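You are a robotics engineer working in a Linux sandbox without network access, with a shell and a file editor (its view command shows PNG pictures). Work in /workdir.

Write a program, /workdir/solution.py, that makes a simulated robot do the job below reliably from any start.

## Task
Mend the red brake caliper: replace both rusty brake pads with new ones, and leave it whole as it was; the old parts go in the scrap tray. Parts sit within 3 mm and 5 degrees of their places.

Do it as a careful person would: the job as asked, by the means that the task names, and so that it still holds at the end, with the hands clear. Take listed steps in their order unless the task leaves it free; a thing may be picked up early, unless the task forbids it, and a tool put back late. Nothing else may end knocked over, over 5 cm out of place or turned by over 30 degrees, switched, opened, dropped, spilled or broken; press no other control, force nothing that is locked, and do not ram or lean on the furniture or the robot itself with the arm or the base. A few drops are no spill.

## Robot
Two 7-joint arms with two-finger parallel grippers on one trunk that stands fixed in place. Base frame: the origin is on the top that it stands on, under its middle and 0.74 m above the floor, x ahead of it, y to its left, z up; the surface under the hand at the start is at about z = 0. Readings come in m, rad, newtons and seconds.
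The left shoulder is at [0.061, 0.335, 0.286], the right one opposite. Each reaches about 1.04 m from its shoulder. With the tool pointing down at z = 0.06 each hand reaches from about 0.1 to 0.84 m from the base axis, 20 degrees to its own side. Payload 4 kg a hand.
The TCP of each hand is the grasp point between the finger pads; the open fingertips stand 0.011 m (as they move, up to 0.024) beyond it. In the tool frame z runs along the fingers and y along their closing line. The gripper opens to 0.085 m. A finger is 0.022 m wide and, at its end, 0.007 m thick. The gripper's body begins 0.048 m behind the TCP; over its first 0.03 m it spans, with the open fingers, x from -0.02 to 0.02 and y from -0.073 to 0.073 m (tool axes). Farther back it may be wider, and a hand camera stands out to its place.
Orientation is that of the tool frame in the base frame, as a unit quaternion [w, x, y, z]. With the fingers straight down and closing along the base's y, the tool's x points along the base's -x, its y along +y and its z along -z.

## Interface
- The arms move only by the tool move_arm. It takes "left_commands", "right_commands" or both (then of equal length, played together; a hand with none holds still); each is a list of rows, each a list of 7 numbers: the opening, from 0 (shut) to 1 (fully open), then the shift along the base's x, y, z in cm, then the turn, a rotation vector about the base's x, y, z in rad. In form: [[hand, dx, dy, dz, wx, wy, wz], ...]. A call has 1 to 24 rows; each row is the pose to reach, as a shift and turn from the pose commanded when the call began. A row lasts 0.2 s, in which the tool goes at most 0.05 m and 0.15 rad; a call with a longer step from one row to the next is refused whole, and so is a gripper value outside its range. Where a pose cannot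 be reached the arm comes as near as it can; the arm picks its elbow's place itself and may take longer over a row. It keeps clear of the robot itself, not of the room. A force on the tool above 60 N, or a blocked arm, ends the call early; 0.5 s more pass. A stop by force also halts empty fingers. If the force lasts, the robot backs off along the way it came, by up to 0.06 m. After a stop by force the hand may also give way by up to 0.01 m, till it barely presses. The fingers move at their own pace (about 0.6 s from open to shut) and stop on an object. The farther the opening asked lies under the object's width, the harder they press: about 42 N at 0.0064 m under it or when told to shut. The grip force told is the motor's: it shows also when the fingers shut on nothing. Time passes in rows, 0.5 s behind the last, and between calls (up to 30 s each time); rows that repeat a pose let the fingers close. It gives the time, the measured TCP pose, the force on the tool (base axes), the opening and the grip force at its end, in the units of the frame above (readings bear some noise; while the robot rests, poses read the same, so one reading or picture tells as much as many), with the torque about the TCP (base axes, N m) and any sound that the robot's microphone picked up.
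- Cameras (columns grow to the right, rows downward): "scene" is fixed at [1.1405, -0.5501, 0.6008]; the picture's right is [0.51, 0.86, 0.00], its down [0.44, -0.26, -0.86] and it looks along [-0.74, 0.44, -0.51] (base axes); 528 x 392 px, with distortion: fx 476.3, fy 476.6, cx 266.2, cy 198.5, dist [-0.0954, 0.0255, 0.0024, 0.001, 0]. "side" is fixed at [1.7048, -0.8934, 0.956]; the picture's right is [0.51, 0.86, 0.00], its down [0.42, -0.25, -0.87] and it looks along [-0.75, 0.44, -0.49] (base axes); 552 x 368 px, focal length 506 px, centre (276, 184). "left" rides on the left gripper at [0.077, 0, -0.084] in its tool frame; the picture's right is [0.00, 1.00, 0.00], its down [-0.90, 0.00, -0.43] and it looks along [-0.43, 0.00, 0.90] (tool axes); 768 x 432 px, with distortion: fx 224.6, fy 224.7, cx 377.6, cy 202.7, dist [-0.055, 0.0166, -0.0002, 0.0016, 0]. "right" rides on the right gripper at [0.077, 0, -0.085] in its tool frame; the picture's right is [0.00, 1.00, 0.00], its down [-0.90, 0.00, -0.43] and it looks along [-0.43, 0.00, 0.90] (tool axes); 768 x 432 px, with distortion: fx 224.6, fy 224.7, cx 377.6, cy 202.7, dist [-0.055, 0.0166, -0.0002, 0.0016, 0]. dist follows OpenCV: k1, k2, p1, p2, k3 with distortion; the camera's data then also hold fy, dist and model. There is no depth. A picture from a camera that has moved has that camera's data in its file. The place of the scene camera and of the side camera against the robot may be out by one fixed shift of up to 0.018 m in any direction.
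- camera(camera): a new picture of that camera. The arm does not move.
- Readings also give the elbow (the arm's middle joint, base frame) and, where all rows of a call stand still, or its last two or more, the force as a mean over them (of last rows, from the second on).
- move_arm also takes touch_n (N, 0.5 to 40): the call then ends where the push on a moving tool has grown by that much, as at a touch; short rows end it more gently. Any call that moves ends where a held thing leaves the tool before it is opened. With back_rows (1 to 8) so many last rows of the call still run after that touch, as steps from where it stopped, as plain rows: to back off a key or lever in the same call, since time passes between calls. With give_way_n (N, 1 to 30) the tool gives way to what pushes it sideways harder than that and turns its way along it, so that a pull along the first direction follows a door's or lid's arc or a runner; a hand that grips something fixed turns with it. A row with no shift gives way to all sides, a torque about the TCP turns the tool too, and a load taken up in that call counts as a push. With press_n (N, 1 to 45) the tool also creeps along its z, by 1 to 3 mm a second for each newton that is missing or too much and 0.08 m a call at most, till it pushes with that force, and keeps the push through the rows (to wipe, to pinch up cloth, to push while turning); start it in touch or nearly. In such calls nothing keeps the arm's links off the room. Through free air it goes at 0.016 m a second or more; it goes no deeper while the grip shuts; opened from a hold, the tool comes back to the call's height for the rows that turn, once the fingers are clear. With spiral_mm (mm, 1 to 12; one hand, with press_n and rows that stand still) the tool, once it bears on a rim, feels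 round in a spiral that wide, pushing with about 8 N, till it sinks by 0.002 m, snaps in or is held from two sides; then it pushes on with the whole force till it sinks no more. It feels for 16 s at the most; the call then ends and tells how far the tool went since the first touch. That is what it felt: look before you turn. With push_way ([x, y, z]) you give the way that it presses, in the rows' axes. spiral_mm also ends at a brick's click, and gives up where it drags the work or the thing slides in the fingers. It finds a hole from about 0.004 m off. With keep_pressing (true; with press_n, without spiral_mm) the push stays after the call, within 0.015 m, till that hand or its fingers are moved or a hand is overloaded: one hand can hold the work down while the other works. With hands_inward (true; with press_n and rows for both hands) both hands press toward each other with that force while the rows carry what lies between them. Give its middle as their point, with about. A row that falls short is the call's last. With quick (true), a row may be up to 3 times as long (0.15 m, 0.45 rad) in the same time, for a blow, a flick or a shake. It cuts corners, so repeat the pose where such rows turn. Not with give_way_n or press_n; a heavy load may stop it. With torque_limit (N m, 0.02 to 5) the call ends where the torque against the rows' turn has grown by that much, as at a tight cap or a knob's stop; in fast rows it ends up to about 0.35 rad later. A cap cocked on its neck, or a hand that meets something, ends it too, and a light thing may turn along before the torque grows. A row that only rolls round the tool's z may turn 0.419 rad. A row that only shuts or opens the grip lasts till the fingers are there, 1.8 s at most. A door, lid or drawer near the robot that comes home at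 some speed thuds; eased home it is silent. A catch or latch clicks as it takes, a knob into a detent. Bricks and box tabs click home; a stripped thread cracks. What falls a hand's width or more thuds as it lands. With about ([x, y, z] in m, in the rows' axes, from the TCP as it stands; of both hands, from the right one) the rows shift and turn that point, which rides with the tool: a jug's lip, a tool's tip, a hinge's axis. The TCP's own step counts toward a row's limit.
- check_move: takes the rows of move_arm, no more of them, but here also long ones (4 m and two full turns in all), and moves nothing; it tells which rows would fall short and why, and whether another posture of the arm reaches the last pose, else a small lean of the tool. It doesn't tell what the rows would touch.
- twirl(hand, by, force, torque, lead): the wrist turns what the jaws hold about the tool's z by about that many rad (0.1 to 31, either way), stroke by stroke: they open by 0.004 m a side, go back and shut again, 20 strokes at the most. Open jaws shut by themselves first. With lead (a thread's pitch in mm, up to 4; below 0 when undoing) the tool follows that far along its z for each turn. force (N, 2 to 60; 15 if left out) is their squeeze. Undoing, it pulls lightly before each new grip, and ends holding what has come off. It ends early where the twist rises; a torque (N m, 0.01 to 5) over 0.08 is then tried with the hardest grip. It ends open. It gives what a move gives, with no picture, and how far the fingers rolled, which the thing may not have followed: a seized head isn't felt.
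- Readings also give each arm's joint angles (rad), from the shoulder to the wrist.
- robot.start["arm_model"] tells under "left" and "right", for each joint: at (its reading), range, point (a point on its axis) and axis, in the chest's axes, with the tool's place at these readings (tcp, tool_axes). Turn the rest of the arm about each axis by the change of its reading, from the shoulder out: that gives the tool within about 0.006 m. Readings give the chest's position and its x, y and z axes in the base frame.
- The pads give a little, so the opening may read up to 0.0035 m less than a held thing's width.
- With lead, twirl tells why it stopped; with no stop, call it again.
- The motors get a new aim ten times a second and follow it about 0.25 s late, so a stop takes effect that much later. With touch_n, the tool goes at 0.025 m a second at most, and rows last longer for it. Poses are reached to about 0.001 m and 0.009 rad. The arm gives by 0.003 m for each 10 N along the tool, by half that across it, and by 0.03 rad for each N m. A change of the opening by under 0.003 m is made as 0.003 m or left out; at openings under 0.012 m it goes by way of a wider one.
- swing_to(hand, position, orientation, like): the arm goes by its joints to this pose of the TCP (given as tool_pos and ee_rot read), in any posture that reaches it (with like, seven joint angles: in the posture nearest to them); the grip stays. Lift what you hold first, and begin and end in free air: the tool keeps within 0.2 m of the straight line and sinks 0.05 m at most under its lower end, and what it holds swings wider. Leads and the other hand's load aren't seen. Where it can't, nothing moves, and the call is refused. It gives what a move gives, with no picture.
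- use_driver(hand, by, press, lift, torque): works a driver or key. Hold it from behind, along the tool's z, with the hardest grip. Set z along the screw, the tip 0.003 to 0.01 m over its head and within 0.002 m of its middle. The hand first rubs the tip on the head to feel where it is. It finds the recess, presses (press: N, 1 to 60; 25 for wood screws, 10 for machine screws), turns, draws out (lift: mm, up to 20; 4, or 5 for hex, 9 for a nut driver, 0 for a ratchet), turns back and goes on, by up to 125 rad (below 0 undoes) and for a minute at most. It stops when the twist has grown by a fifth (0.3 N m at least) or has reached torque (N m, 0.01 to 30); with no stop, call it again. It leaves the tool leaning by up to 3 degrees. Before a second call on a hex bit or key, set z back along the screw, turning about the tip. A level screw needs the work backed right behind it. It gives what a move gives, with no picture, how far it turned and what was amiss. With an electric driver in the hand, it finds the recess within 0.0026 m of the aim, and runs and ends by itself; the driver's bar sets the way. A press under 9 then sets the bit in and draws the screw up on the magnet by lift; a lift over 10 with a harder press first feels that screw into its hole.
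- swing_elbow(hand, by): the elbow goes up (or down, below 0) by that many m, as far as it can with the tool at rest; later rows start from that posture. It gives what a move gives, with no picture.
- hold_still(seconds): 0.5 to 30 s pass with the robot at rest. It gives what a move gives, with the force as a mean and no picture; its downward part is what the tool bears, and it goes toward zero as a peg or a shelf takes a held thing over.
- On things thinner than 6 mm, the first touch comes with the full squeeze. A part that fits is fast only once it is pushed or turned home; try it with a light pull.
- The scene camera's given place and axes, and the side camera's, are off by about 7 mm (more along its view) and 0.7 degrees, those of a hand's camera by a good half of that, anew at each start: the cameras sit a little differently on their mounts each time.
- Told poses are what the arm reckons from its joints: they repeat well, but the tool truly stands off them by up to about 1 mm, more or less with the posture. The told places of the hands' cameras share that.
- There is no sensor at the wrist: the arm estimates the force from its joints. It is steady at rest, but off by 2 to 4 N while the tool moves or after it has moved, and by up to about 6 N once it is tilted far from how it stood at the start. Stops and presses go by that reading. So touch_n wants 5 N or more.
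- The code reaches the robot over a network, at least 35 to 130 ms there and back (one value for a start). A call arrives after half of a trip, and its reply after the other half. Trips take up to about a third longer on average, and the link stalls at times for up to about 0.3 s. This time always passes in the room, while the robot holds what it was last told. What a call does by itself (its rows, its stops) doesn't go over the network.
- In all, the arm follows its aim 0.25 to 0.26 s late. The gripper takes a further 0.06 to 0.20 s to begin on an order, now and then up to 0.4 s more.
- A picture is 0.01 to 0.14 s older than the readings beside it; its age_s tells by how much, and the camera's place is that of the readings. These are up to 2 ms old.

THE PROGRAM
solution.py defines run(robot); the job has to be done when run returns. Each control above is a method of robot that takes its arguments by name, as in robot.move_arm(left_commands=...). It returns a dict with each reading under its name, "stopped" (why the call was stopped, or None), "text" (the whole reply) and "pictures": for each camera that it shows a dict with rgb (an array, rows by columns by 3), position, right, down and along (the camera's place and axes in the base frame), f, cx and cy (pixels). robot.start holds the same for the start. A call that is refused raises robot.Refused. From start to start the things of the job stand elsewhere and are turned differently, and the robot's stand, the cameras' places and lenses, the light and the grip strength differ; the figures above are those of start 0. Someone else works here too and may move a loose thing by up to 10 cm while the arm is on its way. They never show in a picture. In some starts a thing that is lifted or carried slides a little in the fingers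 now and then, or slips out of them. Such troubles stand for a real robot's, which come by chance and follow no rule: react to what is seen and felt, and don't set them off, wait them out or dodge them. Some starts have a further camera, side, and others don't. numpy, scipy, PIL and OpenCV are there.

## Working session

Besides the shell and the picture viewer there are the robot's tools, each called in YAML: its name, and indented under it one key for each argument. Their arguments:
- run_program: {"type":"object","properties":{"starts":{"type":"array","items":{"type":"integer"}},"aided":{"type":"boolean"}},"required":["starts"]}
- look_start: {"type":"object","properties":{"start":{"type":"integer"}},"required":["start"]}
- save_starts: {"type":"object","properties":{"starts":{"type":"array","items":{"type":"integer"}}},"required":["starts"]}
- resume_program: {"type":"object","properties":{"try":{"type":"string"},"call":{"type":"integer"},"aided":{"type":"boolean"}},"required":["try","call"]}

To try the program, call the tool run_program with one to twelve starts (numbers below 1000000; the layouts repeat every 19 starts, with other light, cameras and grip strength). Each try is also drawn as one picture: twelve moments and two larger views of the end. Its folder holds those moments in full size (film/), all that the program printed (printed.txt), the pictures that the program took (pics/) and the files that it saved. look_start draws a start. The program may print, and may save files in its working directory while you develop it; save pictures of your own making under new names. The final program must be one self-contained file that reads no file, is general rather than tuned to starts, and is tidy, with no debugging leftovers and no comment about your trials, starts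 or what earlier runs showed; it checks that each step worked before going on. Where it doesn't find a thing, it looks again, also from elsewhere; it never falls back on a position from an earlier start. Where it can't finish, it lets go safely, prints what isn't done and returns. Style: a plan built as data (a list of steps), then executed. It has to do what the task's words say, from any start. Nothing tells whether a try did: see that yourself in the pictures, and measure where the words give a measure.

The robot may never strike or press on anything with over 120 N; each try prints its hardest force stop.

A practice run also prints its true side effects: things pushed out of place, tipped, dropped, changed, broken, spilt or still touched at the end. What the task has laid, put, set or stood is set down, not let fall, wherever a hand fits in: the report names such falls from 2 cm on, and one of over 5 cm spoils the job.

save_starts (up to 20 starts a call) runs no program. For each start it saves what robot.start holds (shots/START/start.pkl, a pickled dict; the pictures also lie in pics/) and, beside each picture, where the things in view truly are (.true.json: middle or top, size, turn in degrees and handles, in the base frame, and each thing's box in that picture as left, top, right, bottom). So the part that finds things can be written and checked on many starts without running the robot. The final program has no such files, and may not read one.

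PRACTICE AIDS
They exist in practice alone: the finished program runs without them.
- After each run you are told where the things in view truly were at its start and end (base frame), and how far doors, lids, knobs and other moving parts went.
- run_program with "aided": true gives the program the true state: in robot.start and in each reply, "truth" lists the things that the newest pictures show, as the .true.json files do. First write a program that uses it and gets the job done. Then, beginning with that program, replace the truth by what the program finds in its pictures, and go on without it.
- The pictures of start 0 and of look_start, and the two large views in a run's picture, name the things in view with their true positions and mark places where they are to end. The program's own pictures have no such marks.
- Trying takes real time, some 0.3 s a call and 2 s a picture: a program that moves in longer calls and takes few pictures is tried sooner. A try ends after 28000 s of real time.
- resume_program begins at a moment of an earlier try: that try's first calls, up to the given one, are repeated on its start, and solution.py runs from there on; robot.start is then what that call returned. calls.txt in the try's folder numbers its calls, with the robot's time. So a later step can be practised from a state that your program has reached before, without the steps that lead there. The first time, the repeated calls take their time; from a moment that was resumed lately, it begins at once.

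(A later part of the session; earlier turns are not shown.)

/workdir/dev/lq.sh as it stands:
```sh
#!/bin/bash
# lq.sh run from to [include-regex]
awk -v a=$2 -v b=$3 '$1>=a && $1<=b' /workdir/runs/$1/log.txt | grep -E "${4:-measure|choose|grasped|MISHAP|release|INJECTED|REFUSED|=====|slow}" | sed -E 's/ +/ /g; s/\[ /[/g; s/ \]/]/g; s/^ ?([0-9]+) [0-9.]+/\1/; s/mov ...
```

```bash
cd /workdir && W=190 dev/lq.sh 037_start186 455 535 'measure|choose|grasped|MISHAP|release|felt|drag|!|REFUSED|INJ' | head -40; echo; W=190 dev/lq.sh 037_start191 505 548 'measure|choose|grasped|MISHAP|release|felt|drag|!|REFUSED|INJ' | head -30
```

```text
457 grasped new pad [148 202 59] w 14
458 INJECTED DROP new pad [148 202 91]
460 MISHAP in take the new pad slipped out of the fingers
464 ! [155 275 139] [1. -0.9 1.3] right hand out of reach, approached as far as the arm can: row 9 (row 9: the arm would meet the other arm; short by 0.017 m and 0.07 rad)
467 ! [148 268 154] [2.1 0. 3.1] right hand out of reach, approached as far as the arm can: row 9 (row 9: the arm would meet the robot's body; short by 0.01 m and 0.035 rad)
468 ! [148 268 153] [2. -0.1 3.2] right hand out of reach, approached as far as the arm can: row 2 (row 2: the arm would meet the robot's body; short by 0.018 m and 0.07 rad)
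469 ! [148 268 153] [2.2 -0.1 3.1] right hand out of reach, approached as far as the arm can: row 2 (row 2: the arm would meet the robot's body; short by 0.018 m and 0.07 rad)
471 ! [148 269 153] [2.3 -0.6 2.8] right hand out of reach, approached as far as the arm can: row 2 (row 2: the arm would meet the robot's body; short by 0.01 m and 0.087 rad)
472 ! [148 269 153] [2.4 -0.6 2.9] right hand out of reach, approached as far as the arm can: row 2 (row 2: the arm would meet the robot's body; short by 0.011 m and 0.087 rad)
473 ! [148 269 153] [2.2 -0.7 2.8] right hand out of reach, approached as far as the arm can: row 2 (row 2: the arm would meet the robot's body; short by 0.011 m and 0.087 rad)
474 measure new pad False [144 202 48] ypr [-89 -0.8 -0.5] err [-1.8 0.3 12] ty -90 tilt 0
475 ! [148 269 153] [2.3 -0.6 2.9] right hand out of reach, approached as far as the arm can: row 2 (row 2: the arm would meet the robot's body; short by 0.01 m and 0.122 rad)
476 ! [148 269 153] [2.4 -0.8 3.1] right hand out of reach, approached as far as the arm can: row 2 (row 2: the arm would meet the robot's body; short by 0.01 m and 0.122 rad)
477 ! [148 269 153] [2.3 -0.7 2.9] right hand out of reach, approached as far as the arm can: row 2 (row 2: the arm would meet the robot's body; short by 0.01 m and 0.122 rad)
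479 ! [148 269 153] [2.3 -0.7 3.] right hand out of reach, approached as far as the arm can: row 2 (row 2: the arm would meet the robot's body; short by 0.02 m and 0.07 rad)
480 ! [148 269 153] [2.4 -0.5 3.] right hand out of reach, approached as far as the arm can: row 2 (row 2: the arm would meet the robot's body; short by 0.02 m and 0.07 rad)
481 ! [148 269 153] [2.4 -0.7 2.9] right hand out of reach, approached as far as the arm can: row 2 (row 2: the arm would meet the robot's body; short by 0.02 m and 0.07 rad)
483 ! [148 269 153] [2.2 -0.6 3.] right hand out of reach, approached as far as the arm can: row 2 (row 2: the arm would meet the robot's body; short by 0.016 m and 0.087 rad)
484 ! [148 269 153] [2.3 -0.7 3.] right hand out of reach, approached as far as the arm can: row 2 (row 2: the arm would meet the robot's body; short by 0.016 m and 0.087 rad)
485 ! [148 269 153] [2.1 -0.6 3.] right hand out of reach, approached as far as the arm can: row 2 (row 2: the arm would meet the robot's body; short by 0.016 m and 0.087 rad)
      2 487 ! [148 269 153] [2.3 -0.6 3.1] right hand out of reach, approached as far as the arm can: row 2 (row 2: the arm would meet the robot's body; short by 0.018 m and 0.105 rad)
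489 ! [148 269 153] [2.4 -0.7 3.] right hand out of reach, approached as far as the arm can: row 2 (row 2: the arm would meet the robot's body; short by 0.018 m and 0.105 rad)
491 ! [148 269 153] [2.3 -0.6 3.] right hand out of reach, approached as far as the arm can: row 2 (row 2: the arm would meet the robot's body; short by 0.025 m and 0.07 rad)
492 ! [148 269 153] [2.3 -0.6 3.1] right hand out of reach, approached as far as the arm can: row 2 (row 2: the arm would meet the robot's body; short by 0.025 m and 0.07 rad)
493 ! [148 269 153] [2.2 -0.7 3.] right hand out of reach, approached as far as the arm can: row 2 (row 2: the arm would meet the robot's body; short by 0.025 m and 0.07 rad)
495 ! [148 269 153] [2.3 -0.7 3.] right hand out of reach, approached as far as the arm can: row 2 (row 2: the arm would meet the robot's body; short by 0.027 m and 0.07 rad)
496 ! [148 269 153] [2.4 -0.6 3.] right hand out of reach, approached as far as the arm can: row 2 (row 2: the arm would meet the robot's body; short by 0.027 m and 0.07 rad)
497 ! [148 269 153] [2.3 -0.6 3.1] right hand out of reach, approached as far as the arm can: row 2 (row 2: the arm would meet the robot's body; short by 0.027 m and 0.07 rad)
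499 ! [148 269 153] [2.3 -0.7 3.1] right hand out of reach, approached as far as the arm can: row 2 (row 2: the arm would meet the robot's body; short by 0.026 m and 0.087 rad)
500 ! [148 269 153] [2.4 -0.7 2.9] right hand out of reach, approached as far as the arm can: row 2 (row 2: the arm would meet the robot's body; short by 0.026 m and 0.087 rad)
501 ! [148 269 153] [2.4 -0.6 3.] right hand out of reach, approached as far as the arm can: row 2 (row 2: the arm would meet the robot's body; short by 0.026 m and 0.087 rad)
503 ! [148 269 153] [2.4 -0.5 3.1] right hand out of reach, approached as far as the arm can: row 2 (row 2: the arm would meet the robot's body; short by 0.032 m and 0.052 rad)
504 ! [148 269 153] [2.3 -0.7 3.1] right hand out of reach, approached as far as the arm can: row 2 (row 2: the arm would meet the robot's body; short by 0.032 m and 0.052 rad)
505 ! [148 269 153] [2.5 -0.7 3.] right hand out of reach, approached as far as the arm can: row 2 (row 2: the arm would meet the robot's body; short by 0.032 m and 0.052 rad)
524 ! [133 170 78] [1.2 -1.4 3.] stopped in row 7 (right hand): the arm was blocked (hand on something outside); the commanded pose is now the 
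524 MISHAP in find the arm was stopped
528 ! [136 171 79] [-0.3 -0.2 2.] stopped in row 7 (right hand): the arm was blocked (hand on something outside); the commanded pose is now the 
528 MISHAP in find the arm was stopped
532 ! [136 172 77] [1.3 0.2 3.2] stopped in row 7 (right hand): the arm was blocked (hand on something outside); the commanded pose is now the 
532 MISHAP in find the arm was stopped

508 grasped new pad [464 -426 17] w 76
510 INJECTED DROP new pad [405 -445 94]
512 MISHAP in go the new pad slipped out of the fingers
523 measure new pad True [407 -453 7.6] ypr [161 -90 0.] err [-0.7 -0.1 -0.4] ty 160 tilt 90
523 choose: none
523 choose grip [19 0. 37] [-9.1 0. -4.2] w 76 cost 1.50 goal [603 -566 0.] tool z [4.5 -7.8 -4.2]
536 grasped new pad [412 -454 17] w 76
539 ! [731 -384 358] [-3.2 -0.4 -1.5] stopped in row 17 (right hand): the force on the tool passed its limit at 72 N (the readings are from after th
539 MISHAP in go the arm was stopped
541 choose grip [17 0. 37] [-9.1 0. -4.2] w 76 cost 0 goal [561 -587 0.] tool z [2.3 -8.7 -4.2]
542 ! [724 -337 363] [-2.1 1.5 -0.1] stopped in row 16 (right hand): the arm was blocked (hand on something outside); the commanded pose is now the
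542 MISHAP in go the arm was stopped
544 choose grip [17 0. 37] [-9.1 0. -4.2] w 76 cost 0 goal [561 -587 0.] tool z [2.3 -8.7 -4.2]
545 ! [727 -283 359] [-3.7 1.2 0.3] stopped in row 17 (right hand): the arm was blocked (hand on something outside); the commanded pose is now the
545 MISHAP in go the arm was stopped
547 choose grip [17 0. 37] [-9.1 0. -4.2] w 76 cost 0 goal [561 -587 0.] tool z [2.3 -8.7 -4.2]
548 ! [727 -257 353] [-0.7 0.5 -2.3] stopped in row 16 (right hand): the arm was blocked (hand on something outside); the commanded pose is now the
548 MISHAP in go the arm was stopped
```

```bash
cd /workdir && ls && wc -l src/* && cat src/a_core.py src/d_arm.py
```

```text
__pycache__
dev
pics
runs
shots
solution.py
src
start0
   77 src/a_core.py
  182 src/b_models.py
  265 src/c_vision.py
  138 src/d_arm.py
  330 src/e_bench.py
  261 src/f_worker.py
  508 src/g_job.py
 1761 total
"""Replaces both pads of a brake caliper with one arm and its hand camera.

Lengths are millimetres and poses are 4 x 4 matrices in the robot's base frame. The caliper's own
frame stands on the bench under its middle, with x from the clip toward the heads of the pins.
"""
import itertools
from collections import namedtuple
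from copy import copy
from functools import cache, cached_property

import cv2
import numpy as np
from numpy.linalg import inv, norm
from scipy.ndimage import maximum_filter1d
from scipy.spatial import ConvexHull
from scipy.spatial.transform import Rotation


class GiveUp(Exception):
    """The job cannot be carried on."""


class Mishap(Exception):
    """Something slipped, moved or was in the way; the step begins again after a fresh look."""


# ---------------------------------------------------------------------------------------- poses

def frame(axes=np.eye(3), at=(0, 0, 0)):
    pose = np.eye(4)
    pose[:3, :3], pose[:3, 3] = axes, at
    return pose


def shift(x=0, y=0, z=0):
    return frame(at=(x, y, z))


def nudge(step):
    """The pose of a shift (three numbers) and a rotation vector (three more)."""
    return frame(cv2.Rodrigues(np.array(step[3:], float))[0], step[:3])


def turn(axis, degrees):
    return nudge(np.radians(degrees) * np.eye(6)[3 + "xyz".index(axis)])


def apply(pose, points):
    """Moves points by one pose, or by each of a stack of poses."""
    return np.asarray(points) @ np.swapaxes(pose[..., :3, :3], -1, -2) + (
        pose[..., None, :3, 3] if pose.ndim > 2 else pose[:3, 3])


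def gap(start, end):
    """The shift and the rotation vector, in base axes, that lead from one pose to another."""
    return np.r_[end[:3, 3] - start[:3, 3], Rotation.from_matrix(end[:3, :3] @ start[:3, :3].T).as_rotvec()]


def raised(poses, heights):
    return poses + np.multiply.outer(heights, shift(z=1) - np.eye(4))


def blend(start, end, share):
    step = gap(start, end) * share
    return frame(nudge(step)[:3, :3] @ start[:3, :3], start[:3, 3] + step[:3])


def scatter(pose):
    """The pose, and four more a little to its sides."""
    return [pose @ shift(*step) for step in ((0, 0), (5, 0), (-5, 0), (0, 5), (0, -5))]


def wrap(angle):
    return (angle + np.pi) % (2 * np.pi) - np.pi


DOWN = turn("y", 180)


# ------------------------------------------------------------------------------------------ arm

class Hand:
    """One arm, moved to absolute poses. Its postures are reckoned with the elbow straight up."""

    WIDE = 85

    def __init__(self, robot, side):
        self.robot, self.side = robot, side
        model = robot.start["arm_model"][side]
        chest = frame(np.transpose(robot.start["chest axes"]), 1000 * np.array(robot.start["chest position"]))
        joints = apply(chest, 1000 * np.array(model["point"] + [model["tcp"]]))
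        self.shoulder = np.r_[joints[0, :2], joints[1, 2]]
        self.links = norm(np.diff([self.shoulder, *joints[[3, 5, 7]]], axis=0), axis=1)
        sense = np.sign(model["axis"][0][2])
        self.senses = np.array([sense, 1, -sense, 1, -sense, 1, -sense])
        self.limits = np.array(model["range"])
        self.heard, self.troubles = "", []
        self.note(robot.start)
        self.aim, self.opening = self.pose, min(self.width, self.WIDE)
        self.mount = inv(self.pose) @ View(robot.start["pictures"][side]).pose

    def note(self, reply):
        w, x, y, z = reply[self.side + "_ee_rot"]
        self.pose = frame(Rotation.from_quat([x, y, z, w]).as_matrix(), 1000 * np.array(reply[self.side + "_tool_pos"]))
        self.width = 1000 * reply[self.side + "_width"]
        self.force, self.elbow = np.array(reply[self.side + "_force"]), 1000 * np.array(reply[self.side + "_elbow"])
        self.angles = np.array(reply[self.side + "_joint angles"]) * self.senses
        self.stopped, self.text = reply["stopped"], reply["text"]
        self.heard += "".join(line for line in self.text.splitlines() if line.startswith("heard"))

    def picture(self):
        return self.robot.camera(camera=self.side)["pictures"][self.side]

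    def posture(self, poses):
        """The joint angles for one pose or a stack of them, mirrored to be alike for both arms."""
        upper, fore, hand = self.links
        wrist = poses[..., :3, 3] - hand * poses[..., :3, 2] - self.shoulder
        span = np.clip(norm(wrist, axis=-1), upper - fore + 1, upper + fore)
        swing = np.arctan2(wrist[..., 1], wrist[..., 0])
        bend = np.arccos(np.clip((span ** 2 - upper ** 2 - fore ** 2) / (2 * upper * fore), -1, 1))
        lean = (np.arctan2(norm(wrist[..., :2], axis=-1), wrist[..., 2])
                - np.arctan2(fore * np.sin(bend), upper + fore * np.cos(bend)))
        forearm = Rotation.from_euler("ZY", np.c_[swing.ravel(), (lean + bend).ravel()]).inv().as_matrix()
        rest = forearm.reshape(*swing.shape, 3, 3) @ poses[..., :3, :3]
        roll = np.arctan2(rest[..., 1, 2], rest[..., 0, 2])
        over = np.abs(roll) > np.pi / 2
        pitch = np.arccos(np.clip(rest[..., 2, 2], -1, 1)) * np.where(over, -1, 1)
        spin = np.arctan2(-rest[..., 2, 1], rest[..., 2, 0])
        return np.stack([swing, lean, 0 * lean, bend, wrap(roll + over * np.pi), pitch, wrap(spin + over * np.pi)], -1)

    def pose_at(self, angles):
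        swing, lean, _, bend, roll, pitch, spin = np.degrees(angles)
        upper, fore, hand = self.links
        return (shift(*self.shoulder) @ turn("z", swing) @ turn("y", lean) @ shift(z=upper) @ turn("y", bend)
                @ shift(z=fore) @ turn("z", roll) @ turn("y", pitch) @ turn("z", spin + 180) @ shift(z=hand))

    def strain(self, poses):
        """A cost that grows toward the joints' ends and where things went wrong; infinite out of reach."""
        angles = self.posture(poses)
        room = np.minimum(angles - self.limits[:, 0], self.limits[:, 1] - angles) - [0, 0.2, 0, 0, 0, 0.1, 0.12]
        room[..., 0] = 1.85 - np.abs(angles[..., 0] - 0.22 * np.sign(self.shoulder[1]))
        room[..., 3] = np.minimum(angles[..., 3] - 0.25, self.limits[3, 1] - 0.05 - angles[..., 3])
        cost = (np.clip(1 - room / [0.6, 0.3, 0.3, 0.2, 0.3, 0.3, 0.5], 0, 1) ** 2).sum(-1)
        shunned = sum(np.maximum(1.5 - norm((poses - trouble) * [2, 2, 2, 0.015], axis=(-2, -1)), 0) for trouble in self.troubles)
        return np.where((room.min(-1) > 0) & (shunned < 3.5), cost + shunned, np.inf)

    def is_wound(self):
        """Whether the wrist has turned over or the elbow has sunk to the side."""
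        swing, lean = np.degrees(self.posture(self.pose)[:2])
        elbow = self.shoulder + apply(turn("z", swing) @ turn("y", lean), (0, 0, self.links[0]))
        return abs(self.angles[4]) > 2.1 or norm(elbow - self.elbow) > 220

    def sweep(self, goal):
        """The poses on the way to the goal as the joints turn evenly. The wrist passes straight only unrolled."""
        start, end = self.posture(self.aim), self.posture(goal)
        if abs(start[5]) > 0.3 and abs(self.angles[4] - start[4]) > np.pi / 2:
            start[4:] = start[4] - np.pi * np.sign(start[4]), -start[5], start[6] + np.pi
        start[6] += 2 * np.pi * np.round((self.angles[4] + self.angles[6] - start[4] - start[6]) / (2 * np.pi))
        stations = np.linspace(start, end, 4)
        if start[5] * end[5] < 0:
            stations[1:3, 4:6] = (0, start[5]), (0, end[5])
        legs = [np.linspace(a, b, int(norm((b - a) * [25, 25, 0, 20, 10, 12, 9])) + 1, endpoint=False)
                for a, b in zip(stations, stations[1:])]
        return [*map(self.pose_at, np.vstack(legs)), goal]

    def play(self, poses, **options):
        """Runs one row to each pose and tells whether that went without a stop."""
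        for first in range(0, len(poses), 20):
            part = poses[first:first + 20]
            rows = [[self.opening / self.WIDE, *(gap(self.aim, pose) / [10, 10, 10, 1, 1, 1]).tolist()] for pose in part]
            self.note(self.robot.move_arm(**{self.side + "_commands": rows}, **options))
            self.aim = self.pose if self.stopped or "out of reach" in self.text else part[-1]
            if self.aim is not part[-1]:
                return False
        return True

    def move(self, *goals, pace=35, **options):
        """Goes straight from goal to goal, by at most pace a row."""
        rows = []
        for start, goal in zip((self.aim, *goals), goals):
            step = gap(start, goal)
            count = int(np.ceil(max(norm(step[:3]) / pace, norm(step[3:]) / 0.13)))
            rows += [blend(start, goal, k / count) for k in range(1, count + 1)]
        return self.play(rows or [self.aim], **options)

    def settle(self, goal):
        """In free air, takes out what is left of the miss."""
        for _ in range(3):
            miss = gap(self.pose, goal)
            if norm(miss[:3]) < 0.6 and norm(miss[3:]) < 0.008:
                break
            self.aim = self.pose
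            self.move(goal)

    def jaws(self, opening):
        self.opening = float(np.clip(opening, 0, self.WIDE))
        self.play([self.aim])

    def straighten(self):
        """Turns the hand about the wrist till it is nearly in line with the forearm, without letting it sink."""
        self.aim, wrist = self.pose, apply(self.pose, (0, 0, -self.links[2]))
        bend = Rotation.align_vectors([wrist - self.elbow], [self.pose[:3, 2]])[0].as_rotvec()
        poses = [shift(*wrist) @ nudge([0, 0, 0, *bend * share]) @ shift(*-wrist) @ self.pose for share in (0.2, 0.4, 0.6, 0.8)]
        self.move(*(raised(pose, max(0, self.pose[2, 3] - pose[2, 3])) for pose in poses))

    def swing(self, goal):
        """Goes to the goal by the joints, ending with the elbow up; tells whether it could."""
        x, y, z, w = Rotation.from_matrix(goal[:3, :3]).as_quat().tolist()
        try:
            self.note(self.robot.swing_to(hand=self.side, position=(goal[:3, 3] / 1000).tolist(), orientation=[w, x, y, z],
                                          like=(self.posture(goal) * self.senses).tolist()))
        except self.robot.Refused:
            return False
        self.aim = self.pose
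        return not self.stopped
```

```bash
cd /workdir && cat src/f_worker.py
```

```text
# --------------------------------------------------------------------------------------- worker

Choice = namedtuple("Choice", "grip goal cost")


def back(poses):
    return poses @ shift(z=-25)


def hover(poses):
    """Where the tool waits before it comes to a pose, and after it has left it."""
    return raised(back(poses), 45)


class Worker:
    """The working arm and its camera, with the looks and moves that all steps are made of."""

    def __init__(self, hand, bench):
        self.hand, self.bench = hand, bench
        self.lens, self.wood = np.eye(4), None
        self.held = self.grip = None

    # Moving

    def room(self, poses, opening, *ignored, load=False, roughly=False):
        """How far the hand, and perhaps its load, stay from everything at each pose; the wrist wants a margin."""
        points = hand_points(round(opening), 25 if roughly else 5)
        if load and self.held:
            points = np.vstack([points, apply(inv(self.grip.pose), self.held.hull)])
        margins = np.clip(-40 - points[:, 2], 0, 120) / 10
        return self.bench.clearance(apply(poses, points), self.bench.others(self.held, *ignored), margins).min(-1)

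    def expect(self, went=True, otherwise="the arm was stopped"):
        """Checks that a move went through and that the load is still there."""
        if self.held:
            self.held.pose = self.hand.pose @ inv(self.grip.pose)
            if not self.is_holding():
                raise Mishap(f"the {self.held.name} slipped out of the fingers")
        if not went:
            raise Mishap(otherwise)

    def is_holding(self):
        return abs(self.hand.width - self.grip.width) < 3.5 and "left the tool" not in self.hand.text

    def route(self, goal):
        """A way to the goal that rises over whatever stands between."""
        path = np.array(self.hand.sweep(goal))
        lifts, tight = np.zeros(len(path)), np.arange(len(path))
        while len(tight) and lifts.max() < Bench.HILL:
            tight = tight[self.room(raised(path[tight], lifts[tight]), self.hand.width, self.bench.body, load=True) < 14]
            lifts[tight] += 12
        lifts = maximum_filter1d(lifts, 3)
        return *raised(path, np.minimum(np.maximum.accumulate(lifts), np.maximum.accumulate(lifts[::-1])[::-1])), goal

    def travel(self, goal):
        """Goes through free air and tells whether it got there; where the arm falls short, it tries on from there."""
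        for _ in range(3):
            self.unwind()
            self.hand.move(*self.route(goal))
            self.expect(not self.hand.stopped)
            there = norm(gap(self.hand.pose, goal) * [1, 1, 1, 100, 100, 100]) < 8
            if there and not self.hand.is_wound():
                break
            self.hand.aim = self.hand.pose
        return there

    def go(self, goal):
        if not self.travel(goal):
            self.shun(goal, "the arm cannot get there")

    def shun(self, pose, reason):
        """Has the next attempt prefer other poses than this one."""
        self.hand.troubles.append(pose)
        raise Mishap(reason)

    def feel(self, *goals, force=9, pace=5):
        """Moves gently and tells whether it got through. The force reading wavers, so a touch has to recur."""
        for goal in goals:
            for _ in range(4):
                start = self.hand.pose
                if self.hand.move(goal, pace=pace, touch_n=force):
                    break
                self.expect("out of reach" not in self.hand.text)
                if norm(gap(start, self.hand.pose)[:3]) < 4:
                    return False
                self.hand.move(blend(self.hand.pose, start, 2 / norm(gap(start, self.hand.pose)[:3])))
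            else:
                return False
        self.expect()
        return True

    def unwind(self):
        """High over the bench, brings an arm that has wound itself up back to its usual posture."""
        hand = self.hand
        if hand.is_wound():
            hand.move(raised(hand.aim, max(0, 330 - hand.aim[2, 3])))
            if not hand.swing(self.home()):
                hand.straighten()
                hand.swing(hand.pose)
            self.expect()

    def home(self):
        """A pose high over the bench, at a comfortable distance from the shoulder."""
        way = self.hand.pose[:2, 3] - self.hand.shoulder[:2]
        yaw = np.degrees(np.arctan2(way[1], way[0]))
        return shift(*self.hand.shoulder[:2], 350) @ turn("z", yaw) @ shift(420) @ turn("z", 180) @ DOWN

    # Looking

    def picture(self):
        view = View(self.hand.picture(), self.hand)
        self.wood = view.wood() if self.wood is None else self.wood
        view.tones -= self.wood
        view.pose = view.pose @ self.lens
        return view

    def viewpoints(self, target, distance, count, *ignored):
        """Tool poses from which the camera sees the target from so many sides."""
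        sides = np.array(list(itertools.product(range(0, 360, 15), (65, 78, 52, 105, 118))))
        cameras = np.array([shift(*target) @ turn("z", azimuth) @ turn("y", elevation + 90) @ turn("z", 90) @ shift(z=-distance)
                            for azimuth, elevation in sides])
        poses = cameras @ inv(self.hand.mount)
        sight = target + (cameras[:, None, :3, 3] - target) * np.linspace(25 / distance, 1, 20)[:, None]
        costs = (self.hand.strain(poses) + np.abs(sides[:, 1] - 65) / 30 + 3 * (sides[:, 1] > 90)
                 + 0.15 * np.abs(self.hand.posture(poses) - self.hand.posture(self.hand.aim)).sum(1)
                 + 2 * (self.bench.clearance(sight, self.bench.others(self.held, *ignored)).min(1) < 0))
        costs[self.room(poses, self.hand.opening if not self.held else self.hand.width, load=True) < 15] = np.inf
        chosen, bearings = [], np.radians(sides[:, 0] + 180 * (sides[:, 1] > 90))
        while len(chosen) < count and np.isfinite(costs.min()):
            chosen.append(costs.argmin())
            apart = np.abs(wrap(bearings - bearings[chosen[-1]]))
            costs = costs + np.where(apart < 0.3, np.inf, 5 * np.maximum(1 - apart / min(2 * np.pi / count, 1.6), 0))
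        return sorted(poses[chosen], key=lambda pose: self.hand.posture(pose)[6])

    def look(self, target, distance, count, *ignored):
        """Pictures of the target from several sides, from farther off if the arm cannot come that near."""
        if not self.held:
            self.hand.opening = Hand.WIDE
        for stretch in (1, 1.25, 1.6, 0.8, 2.2):
            poses = self.viewpoints(target, distance * stretch, count, *ignored)
            if len(poses) >= min(count, 2):
                break
        views = []
        for pose in poses:
            self.travel(pose)
            views.append(self.picture())
        return views

    # Handling

    def reachable(self, part, pose, grips):
        """Those of the grips that can be had on the part at a pose, each just clear of what it lies on."""
        tools = pose @ np.array([grip.pose for grip in grips]).reshape(-1, 4, 4)
        costs = [grip.cost for grip in grips] + self.hand.strain(tools) + self.hand.strain(hover(tools))
        for k in np.argsort(costs)[:np.isfinite(costs).sum()]:
            grip, tries = grips[k], raised(tools[k], np.arange(grips[k].rise + 1))
            rooms = np.minimum(self.room(tries, grip.width, part), self.room(tries, grip.opening, part))
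            tool = tries[np.argmax(rooms >= min(rooms.max(), 0.9))]
            if rooms.max() > 0.3 and self.room(np.array([back(tool), hover(tool)]), grip.opening, part).min() > 2:
                yield grip._replace(pose=inv(pose) @ tool, cost=costs[k])

    def pair(self, part, grips, goals, costs=0, loosely=False, is_good=None):
        """The grip and the goal that strain the arm least and bump into nothing, or None.

        The grips come by rising cost, and each goal is a series of poses that the part has to pass.
        Where it is set down loosely, the fingertips may touch a little before it does.
        """
        best, goals, costs = Choice(None, None, np.inf), np.array(goals), costs + np.zeros(len(goals))
        for grip in grips if len(goals) else ():
            if grip.cost >= best.cost:
                break
            tools = raised(goals @ grip.pose, loosely * (grip.rise + 1))
            totals = grip.cost + costs + self.hand.strain(tools).max(1) + self.hand.strain(hover(tools[:, 0]))
            order = np.argsort(totals)[:(totals < best.cost).sum()]
            for k in order[self.room(tools[order, 0], grip.opening, part, roughly=True) > 1][:400]:
                leaving = np.array([tools[k, 0], back(tools[k, 0]), hover(tools[k, 0])])
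                if self.room(leaving, grip.opening, part).min() > 1 and self.room(tools[k], grip.width, part).min() > 1:
                    if not is_good or is_good(goals[k, 0]):
                        best = Choice(grip, goals[k, 0], totals[k])
                        break
                    costs[k] = np.inf
        return best if best.grip else None

    def choose(self, part, grips, *goals):
        """Pairs a goal with a grip that can be had on the part where it is; in the hand, it keeps its grip."""
        return self.pair(part, [self.grip] if self.held else self.reachable(part, part.pose, grips), *goals)

    def approach(self, pose):
        """Comes gently from above to a pose."""
        self.expect(self.hand.move(hover(pose)))
        if not self.feel(back(pose), pose @ shift(z=-2)):
            self.shun(pose, "the way down is blocked")
        self.hand.settle(pose)

    def grasp(self, part, grip):
        """Shuts the fingers on the part; on a flat one, with their tips down on the bench."""
        hand, pose = self.hand, part.pose @ grip.pose
        hand.opening = grip.opening
        self.go(hover(pose))
        hand.jaws(grip.opening)
        self.approach(pose)
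        above = apply(pose, hand_points(round(grip.width)))[:, 2].min()
        if above < 4:
            hand.move(raised(pose, -above - 1), pace=1.5, touch_n=6)
        hand.jaws(0)
        miss = gap(np.eye(4), inv(pose) @ hand.pose) * [1, 0, 1, 0, 1, 0]
        self.held, self.grip = part, grip._replace(pose=grip.pose @ nudge(miss), cost=0)
        if not self.is_holding():
            self.shun(pose, f"the fingers missed the {part.name}")

    def lift(self):
        freed = self.held.way_out() @ self.hand.aim
        if not np.allclose(freed, self.hand.aim):
            self.feel(freed, force=25)
        goal = raised(self.hand.aim, 70)
        self.expect(self.feel(goal, force=15, pace=8) or self.hand.move(goal, pace=4), f"the {self.held.name} is stuck")

    def release(self):
        """Opens the fingers and takes them away."""
        self.hand.jaws(self.grip.opening)
        self.held = None
        self.expect(self.hand.move(back(self.hand.aim), hover(self.hand.aim), pace=10))

    def set_down(self, goal):
        """Lowers the load onto the bench or the tray till it touches."""
        pose = goal @ self.grip.pose
        if self.feel(raised(pose, self.grip.rise + 5)):
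            self.feel(raised(pose, -10), force=6, pace=2.5)
        self.expect(self.hand.pose[2, 3] < pose[2, 3] + 30, "the way down is blocked")
        self.release()

    def twist(self, axis, distance, lead, swing):
        """Works the held pin along its hole, turning it to and fro; gives how far the hand got."""
        hand, sense = self.hand, np.sign(distance)
        hold, last, trim, done = inv(axis) @ hand.aim, np.zeros(4), np.zeros(2), [0]
        while done[-1] < abs(distance) - 0.3 and (len(done) < 8 or done[-1] > done[-7] + 1):
            target = np.r_[sense * min(done[-1] + lead, abs(distance) + 2), trim, swing * (-1) ** len(done)]
            count = max(3, int(np.ceil(abs(target[3] - last[3]) / 7)))
            stroke = np.linspace(last, target, count + 1)[1:]
            self.expect(hand.play([axis @ shift(*row[:3]) @ turn("x", row[3]) @ hold for row in stroke]))
            reached = (inv(axis) @ hand.pose @ inv(hold))[:3, 3]
            last, trim = target, np.clip(trim - 0.3 * reached[1:], -3, 3)
            done.append(sense * reached[0])
        self.expect(hand.move(axis @ shift(sense * done[-1]) @ hold))
        return done[-1]

    def shove(self, axis, distance):
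        """Pushes against the axis with shut fingers, a little harder each time, till nothing gives."""
        hand, start = self.hand, self.hand.pose
        hold, trim, done, lag = inv(axis) @ hand.aim, np.zeros(2), 0, 0
        while done < distance + 3:
            ahead = min(done + min(lag + 8, 18), distance + 12)
            self.expect(hand.move(axis @ shift(-ahead, *trim) @ hold, pace=4))
            reached = gap(start, hand.pose)[:3] @ axis[:3, :3]
            if -reached[0] < done + 0.7 and lag > 7:
                break
            done, trim = -reached[0], np.clip(trim - 0.7 * reached[1:], -6, 6)
            lag = ahead - done
        self.expect(hand.move(axis @ shift(5 - done) @ hold))
```

```bash
cd /workdir && sed -n 1,290p src/g_job.py
```

```text
# ------------------------------------------------------------------------------------------ job

LENS_PLAY = 4, 4, 8, 0.008, 0.008, 0.008

# How well the pictures bear out a pose.
Sight = namedtuple("Sight", "merit pose")


class Job:
    """What is known of the bench, and the steps of the repair."""

    def __init__(self, robot):
        self.robot, self.worker = robot, None
        self.hands = [Hand(robot, side) for side in ("left", "right")]
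        self.caliper, self.rack = Thing("caliper", caliper_shape()), Thing("rack", rack_shape())
        self.tray = Thing("scrap tray", tray_shape())
        self.parts = {part.name: part for part in (
            Clip("clip"), Spring("spring"), Pin("first pin"), Pin("second pin"), Pad("first old pad", "rust", 8),
            Pad("second old pad", "rust", 8), Pad("first new pad", "blue", 15), Pad("second new pad", "blue", 15))}
        body = Thing("robot", body_shape([hand.shoulder for hand in self.hands]), np.eye(4))
        self.bench = Bench(body, [self.caliper, self.rack, self.tray, *self.parts.values()])

    # Finding the furniture

    def survey(self):
        """Finds the caliper, the rack and the tray, and learns how the hand camera sits on its mount."""
        for hand in self.hands:
            hand.move(raised(hand.aim, max(0, 420 - hand.aim[2, 3])))
        views = next(filter(None, map(self.overview, self.sightings())), None)
        if not views:
            raise GiveUp("the caliper was not found")
        self.bench.learn(views)
        self.find_stand(self.tray, views)
        loaded = Thing("rack", rack_shape() + [solid.moved(slot) for slot in RACK_SLOTS for solid in pad_shape("blue", 15)])
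        self.find_stand(loaded, views)
        self.rack.pose = loaded.pose
        slots = sorted((self.rack.pose @ slot for slot in RACK_SLOTS), key=lambda slot: norm(slot[:3, 3] - self.worker.hand.shoulder))
        self.parts["first new pad"].pose, self.parts["second new pad"].pose = slots
        self.bench.learn(views)
        close = self.worker.look(apply(self.caliper.pose, (0, 0, 70)), 165, 4, self.caliper)
        clip, merits = self.parts["clip"], []
        for _ in range(2):
            self.caliper.pose = self.caliper.pose @ turn("z", 180)
            self.fill_seats()
            merits.append(search(clip, close, self.bench.others(clip), [clip.seat], np.eye(3), FLAT)[1])
        self.caliper.pose = self.caliper.pose @ turn("z", 180 * (merits[0] > merits[1]))
        self.fill_seats()
        if self.calibrate(views + close, (6, 4, 3, 2, 2)) < 0.45:
            raise GiveUp("the caliper does not look as expected")
        self.fill_seats()
        self.bench.learn(views + close)

    def sightings(self):
        """Places where the caliper may stand, from one camera after the other."""
        for name in ("scene", *self.robot.start["pictures"]):
            view = View(self.robot.camera(camera=name)["pictures"][name])
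            view.tones -= view.wood()
            for pose in self.bench.patches(self.caliper, np.nan_to_num(self.bench.paint(view, "red", 60), nan=1), 2):
                if min(norm(pose[:2, 3] - hand.shoulder[:2]) for hand in self.hands) < 700:
                    yield pose

    def overview(self, guess):
        """Looks at a place from high up with the nearer arm; gives the views if the caliper is there."""
        hand, idle = sorted(self.hands, key=lambda hand: norm(guess[:2, 3] - hand.shoulder[:2]))
        self.worker = Worker(hand, self.bench)
        idle.swing(shift(400, idle.shoulder[1], 420) @ turn("z", 180) @ DOWN)
        hand.swing(shift(400, hand.shoulder[1], 380) @ turn("z", 180) @ DOWN)
        views = self.worker.look(guess[:3, 3] + (0, 0, 40), 430, 3)
        guesses = [shift(x, y) @ guess @ turn("z", yaw) for x, y in itertools.product(range(-60, 61, 20), repeat=2)
                   for yaw in range(0, 180, 15)]
        if views:
            search(self.caliper, views, [], guesses, np.eye(3), 8 * FLAT)
            starts = [self.caliper.pose @ turn("z", yaw) for yaw in (0, 90)]
            self.caliper.pose = max(starts, key=lambda start: refine(
                Thing("trial", self.caliper.solids, start), list(map(copy, views)), [], start, 8 * FLAT, LENS_PLAY, (8, 6, 4, 3))[0])
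            if self.calibrate(views, (8, 6, 4, 3)) > 0.5:
                return views
        self.caliper.pose = None

    def calibrate(self, views, reaches):
        fit, move = refine(self.caliper, views, self.bench.others(self.caliper), self.caliper.pose, 8 * FLAT, LENS_PLAY, reaches)
        self.worker.lens = self.worker.lens @ move
        return fit

    def fill_seats(self):
        seats = {"clip": shift(-41, 0, 106), "spring": shift(z=84), "first pin": shift(2, -PIN_Y, PIN_Z),
                 "second pin": shift(2, PIN_Y, PIN_Z)}
        for name, yaw in (("first", 180), ("second", 0)):
            seats[name + " old pad"] = seats[name + " new pad"] = turn("z", yaw) @ shift(-26, 0, 40)
        for name, part in self.parts.items():
            part.seat = self.caliper.pose @ seats[name]
            part.pose = part.pose if "new" in name else part.seat

    def find_stand(self, thing, views):
        """Finds the rack or the tray as a gap in the bench's wood; looks from other places if need be."""
        for offset in (-300, 0), (300, 0), (0, -200), (0, 200), None:
            thing.pose, others, results = None, self.bench.others(thing), []
            for patch in self.bench.patches(thing, ~(self.bench.wood | self.bench.footprints(others))):
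                spins = [patch @ turn("z", yaw) for yaw in range(0, 360, 30)]
                match = search(thing, views, others, spins, np.eye(3), 8 * FLAT)[1]
                results.append((match * best_fit(thing, views, others, scatter(thing.pose), 5 * FLAT), thing.pose))
            merit, pose = max(results, key=lambda result: result[0])
            thing.pose = pose if merit > 0.3 else None
            if merit > 0.3:
                return
            if offset:
                views = views + self.worker.look(apply(self.caliper.pose, (*offset, 0)), 420, 1)
                self.bench.learn(views)
        raise GiveUp(f"the {thing.name} was not found")

    def track_tray(self, views):
        """Follows the tray if it has been moved, and tells whether it has stayed in its place."""
        tray, before, contents = self.tray, self.tray.pose, self.in_tray()
        for attempt in range(4):
            if attempt:
                views = self.worker.look(apply(before, tray.middle), 260 + 50 * attempt, 2, tray)
                guesses = [shift(x, y) @ before @ turn("z", yaw) for x, y in itertools.product(range(-140, 141, 20), repeat=2)
                           for yaw in range(-75, 76, 15)]
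                search(tray, views, self.bench.others(tray, *contents), guesses, np.eye(3), 8 * FLAT, self.bench.is_bare)
            if self.refit_tray(views):
                break
        else:
            raise GiveUp("the scrap tray was lost from sight")
        stayed = norm(apply(before, tray.corners) - apply(tray.pose, tray.corners), axis=1).max() < 10
        for part in () if stayed else contents:
            part.pose = tray.pose @ inv(before) @ part.pose
        return stayed

    def refit_tray(self, views):
        """Fits the tray to the views if they show it about where it is believed to be, and tells whether they do."""
        tray, before = self.tray, self.tray.pose
        seen = best_fit(tray, views, self.bench.others(tray), scatter(before), 4 * FLAT) > 0.45
        tray.pose = tray.pose if seen else before
        return seen

    def in_tray(self):
        return [part for part in self.parts.values() if part is not self.worker.held and self.is_scrapped(part)]

    # Finding the parts

    def find(self, part, sides):
        """Looks from so many sides where the part should be, then around there, then all over the bench."""
        expected, under, look = part.pose, part.centre * (1, 1, 0), self.worker.look
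        if self.measure(part, look(part.centre, 170, sides, part)):
            return
        elsewhere = [(thing.centre, 400, 2000) for thing in (self.caliper, self.rack, self.tray)]
        for place, distance, within in (under, 280, 170), (under, 420, 2000), *elsewhere:
            part.pose, views = expected, look(place, distance, 3, part)
            hints = self.hints(part, views, within)
            for _ in range(3):
                merit, part.pose = self.spot(part, views, hints)
                if merit == -np.inf:
                    break
                hints = hints[norm(hints[:, :2] - part.centre[:2], axis=1) > part.radius]
                if self.measure(part, look(part.centre, 170, 4, part)):
                    return
        raise GiveUp(f"the {part.name} was not found")

    def hints(self, part, views, within):
        """Places around the part where the views show its colour, and nothing else accounts for that."""
        self.refit_tray(views)
        evidence = (Evidence(view, part, self.bench.others(part), part.centre[None], within, self.bench.is_bare) for view in views)
        hints = np.vstack([np.zeros((0, 6)), *(e.hints(60) for e in evidence)])
        hints = hints[np.unique(np.rint(hints[:, :3] / 8), axis=0, return_index=True)[1]]
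        return hints[norm(hints[:, :2] - part.centre[:2], axis=1) < within + part.radius]

    def spot(self, part, views, hints):
        """The merit and the pose of the part where it best explains the views, lying in some way at one of the hints."""
        others, is_bare, sights = self.bench.others(part), self.bench.is_bare, [self.probe(part, views)]
        for lie in part.lies if len(hints) else ():
            places = hints[:, :3] + hints[:, 3:] * (1, 1, 0) * apply(lie, part.middle)[2]
            guesses = [shift(*place) @ turn("z", yaw) @ lie for place in places for yaw in range(0, 360, 20)]
            search(part, views, others, guesses, np.eye(3), FREE * (8, 8, 8, 10, 10, 10), is_bare)
            if search(part, views, others, part.doubles(), np.eye(3), FREE * (4, 4, 4, 6, 6, 6), is_bare)[0] > 0.08:
                sights.append(self.judge(part, views, [part.pose]))
        return max(sights, key=lambda sight: sight.merit)

    def probe(self, part, views):
        """The merit and the pose of a pin that the views show in its hole; no merit otherwise."""
        others, axes, believed = self.bench.others(part), part.seat[:3, :3], part.pose
        if isinstance(part, Pin):
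            gain = search(part, views, others, part.lodgings(), axes, ALONG + SLACK, self.bench.is_bare)[0]
            starts = [part.pose @ shift(slide) for slide in (0, -2, 2, -4.5, 4.5)]
            merit, out = best_fit(part, views, others, starts, ALONG + SLACK, axes, (3, 2, 2)) + 2 * gain, part.stand_out()
            if merit > 0.85 and out is not None:
                return Sight(merit, part.in_hole(max(out, 0), *part.tilts() * (out > 30)))
        return Sight(-np.inf, believed)

    def measure(self, part, views):
        """Fits the part to close views, and tells whether they bear that out."""
        believed, seats = part.pose, [part.seat] if norm(part.seat[:2, 3] - part.pose[:2, 3]) < 30 else []
        if part.centre[2] > 50:
            merit, part.pose = self.probe(part, views)
            if merit > 0:
                return True
        landings = [self.bench.landing(part, pose, 40) for pose, tilt in part.toppled() if tilt < 65]
        guesses = [believed, *(pose for pose in landings if pose is not None)]
        search(part, views, self.bench.others(part), guesses, np.eye(3), 4 * FREE, self.bench.is_bare)
        sight = self.judge(part, views, [part.pose, believed, *seats])
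        if sight.merit < max(1.3, part.MERIT + 0.6) and not part.is_seated():
            part.pose = believed
            sight = max(sight, self.spot(part, views, self.hints(part, views, 70)), key=lambda sight: sight.merit)
        part.pose = min((sight.pose @ twin for twin in part.TWINS), key=lambda twin: norm(gap(twin, believed)[3:]))
        return sight.merit > (0.5 if part.is_seated() else part.MERIT)

    def judge(self, part, views, starts):
        """Fits the part freely, then to its seat or onto what it lies on if it is near."""
        others, is_bare = self.bench.others(part), self.bench.is_bare
        fit = best_fit(part, views, others, starts, 2 * FREE)
        free, (level, tilt) = part.pose, part.toppled()[0]
        landing = self.bench.landing(part, level, 6)
        if part.is_seated() or part.is_at(raised(part.seat, -4), 3, 8):  # Nothing can lie deeper than its seat.
            part.pose = part.seat
        elif tilt < 15 and landing is not None:
            search(part, views, others, [landing], np.eye(3), 2 * FLAT, is_bare)
            resting = best_fit(part, views, others, [part.pose], 2 * FLAT, reaches=(3, 2, 2)) + 0.15
            fit, part.pose = (resting, part.pose) if resting > fit else (fit, free)
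        sinking = apply(raised(part.pose, -np.arange(40)), part.hull)
        room = self.bench.clearance(sinking, others, hilly=False).min(1)
        adrift = max(-sinking[0, :, 2].min(), -room[0] - 5, np.argmax(np.r_[room, 0] < 0.5), 4) - 4
        gain = search(part, views, others, [part.pose], np.eye(3), 0 * FREE, is_bare)[0]
        return Sight(fit + 2 * gain - adrift / 6, part.pose)

    def is_out(self, part):
        """Whether the part lies low, beside the caliper."""
        points = apply(inv(self.caliper.pose) @ part.pose, part.hull)
        return points[:, 2].min() < 8 and np.abs(points[:, :2]).max(1).min() > 70

    def is_scrapped(self, part):
        points = apply(inv(self.tray.pose) @ part.pose, part.hull)
        return np.all(np.abs(points[:, :2]) < (87, 67)) and points[:, 2].min() < 15

    def is_seated(self, part):
        return part.is_seated()

    # Moving the parts

    def take(self, part, grip):
        """Picks the part up; if it lies loose, after a last look at it from just above."""
        worker, planned = self.worker, part.pose
        if worker.held:
            return
        if not part.is_seated():
            worker.hand.opening = Hand.WIDE
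            worker.go(hover(part.pose @ grip.pose))
            views, others = [worker.picture()], self.bench.others(part)
            search(part, views, others, [planned], np.eye(3), 6 * FLAT, self.bench.is_bare)
            if best_fit(part, views, others, [planned, part.pose], 3 * FLAT) < 0.35 or not part.is_at(planned, 6, 8):
                raise Mishap(f"the {part.name} is not where it was")
            part.pose = planned
        worker.grasp(part, grip)
        worker.lift()

    def put_aside(self, part):
        """Sets the part on a free bit of the bench, as near as can be to lying ready to be fitted."""
        worker, ready = self.worker, part.rests[0]
        grips = [worker.grip] if worker.held else list(worker.reachable(part, part.pose, part.grips))
        fitting = [grip._replace(cost=choice.cost) for grip, sitting in part.bench_grips([ready], 75)
                   if grip.exact and (choice := worker.pair(part, [sitting], *part.targets()))]
        righting = [grip for grip, _ in part.bench_grips([ready, *part.leans], 50)]
        stages = (fitting, ready), *itertools.product((righting, part.grips[:60]), part.lies)

        def is_handy(goal):
            jogs = [shift(*goal[:3, 3] + (x, y, 0)) @ turn("z", x * y / 9) @ frame(goal[:3, :3]) for x in (-6, 6) for y in (-6, 6)]
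            offers = (worker.reachable(part, jog, wanted) for jog in jogs)
            return (all(worker.pair(part, offer, *part.targets()) if wanted is fitting else any(offer) for offer in offers)
                    and len(worker.viewpoints(goal[:3, 3], 170, 2, part)) == 2)

        if not worker.held:
            part.been.append(part.centre)
        for wanted, rest in stages if grips else ():
            goals, costs = self.bench.spots(part, rest, self.caliper.centre, worker.hand.shoulder)
            if not wanted or not len(goals):
                continue
            costs += np.min([grip.cost + worker.hand.strain(goals @ grip.pose) for grip in wanted], 0)
            costs += sum(3 * (norm(goals[:, :2, 3] - place[:2], axis=1) < 40) for place in part.been)
            choice = worker.pair(part, grips, goals[:, None], costs, True, is_handy)
            if choice:
                self.take(part, choice.grip)
                worker.go(hover(choice.goal @ worker.grip.pose))
                return worker.set_down(choice.goal)
        self.drag(part)

    def drag(self, part):
        """Puts the shut fingers on a loose part that they cannot get around, and draws it toward open bench."""
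        worker, hand = self.worker, self.worker.hand
        ways = np.array([[shift(*way * share) @ part.pose for share in (1, 0.6, 0.3)] for way in ring((0, 0), 45, 24)])
        costs = -self.bench.clearance(apply(raised(ways, 3), part.hull), self.bench.others(part), 40).min(-1).sum(-1) / 3
```

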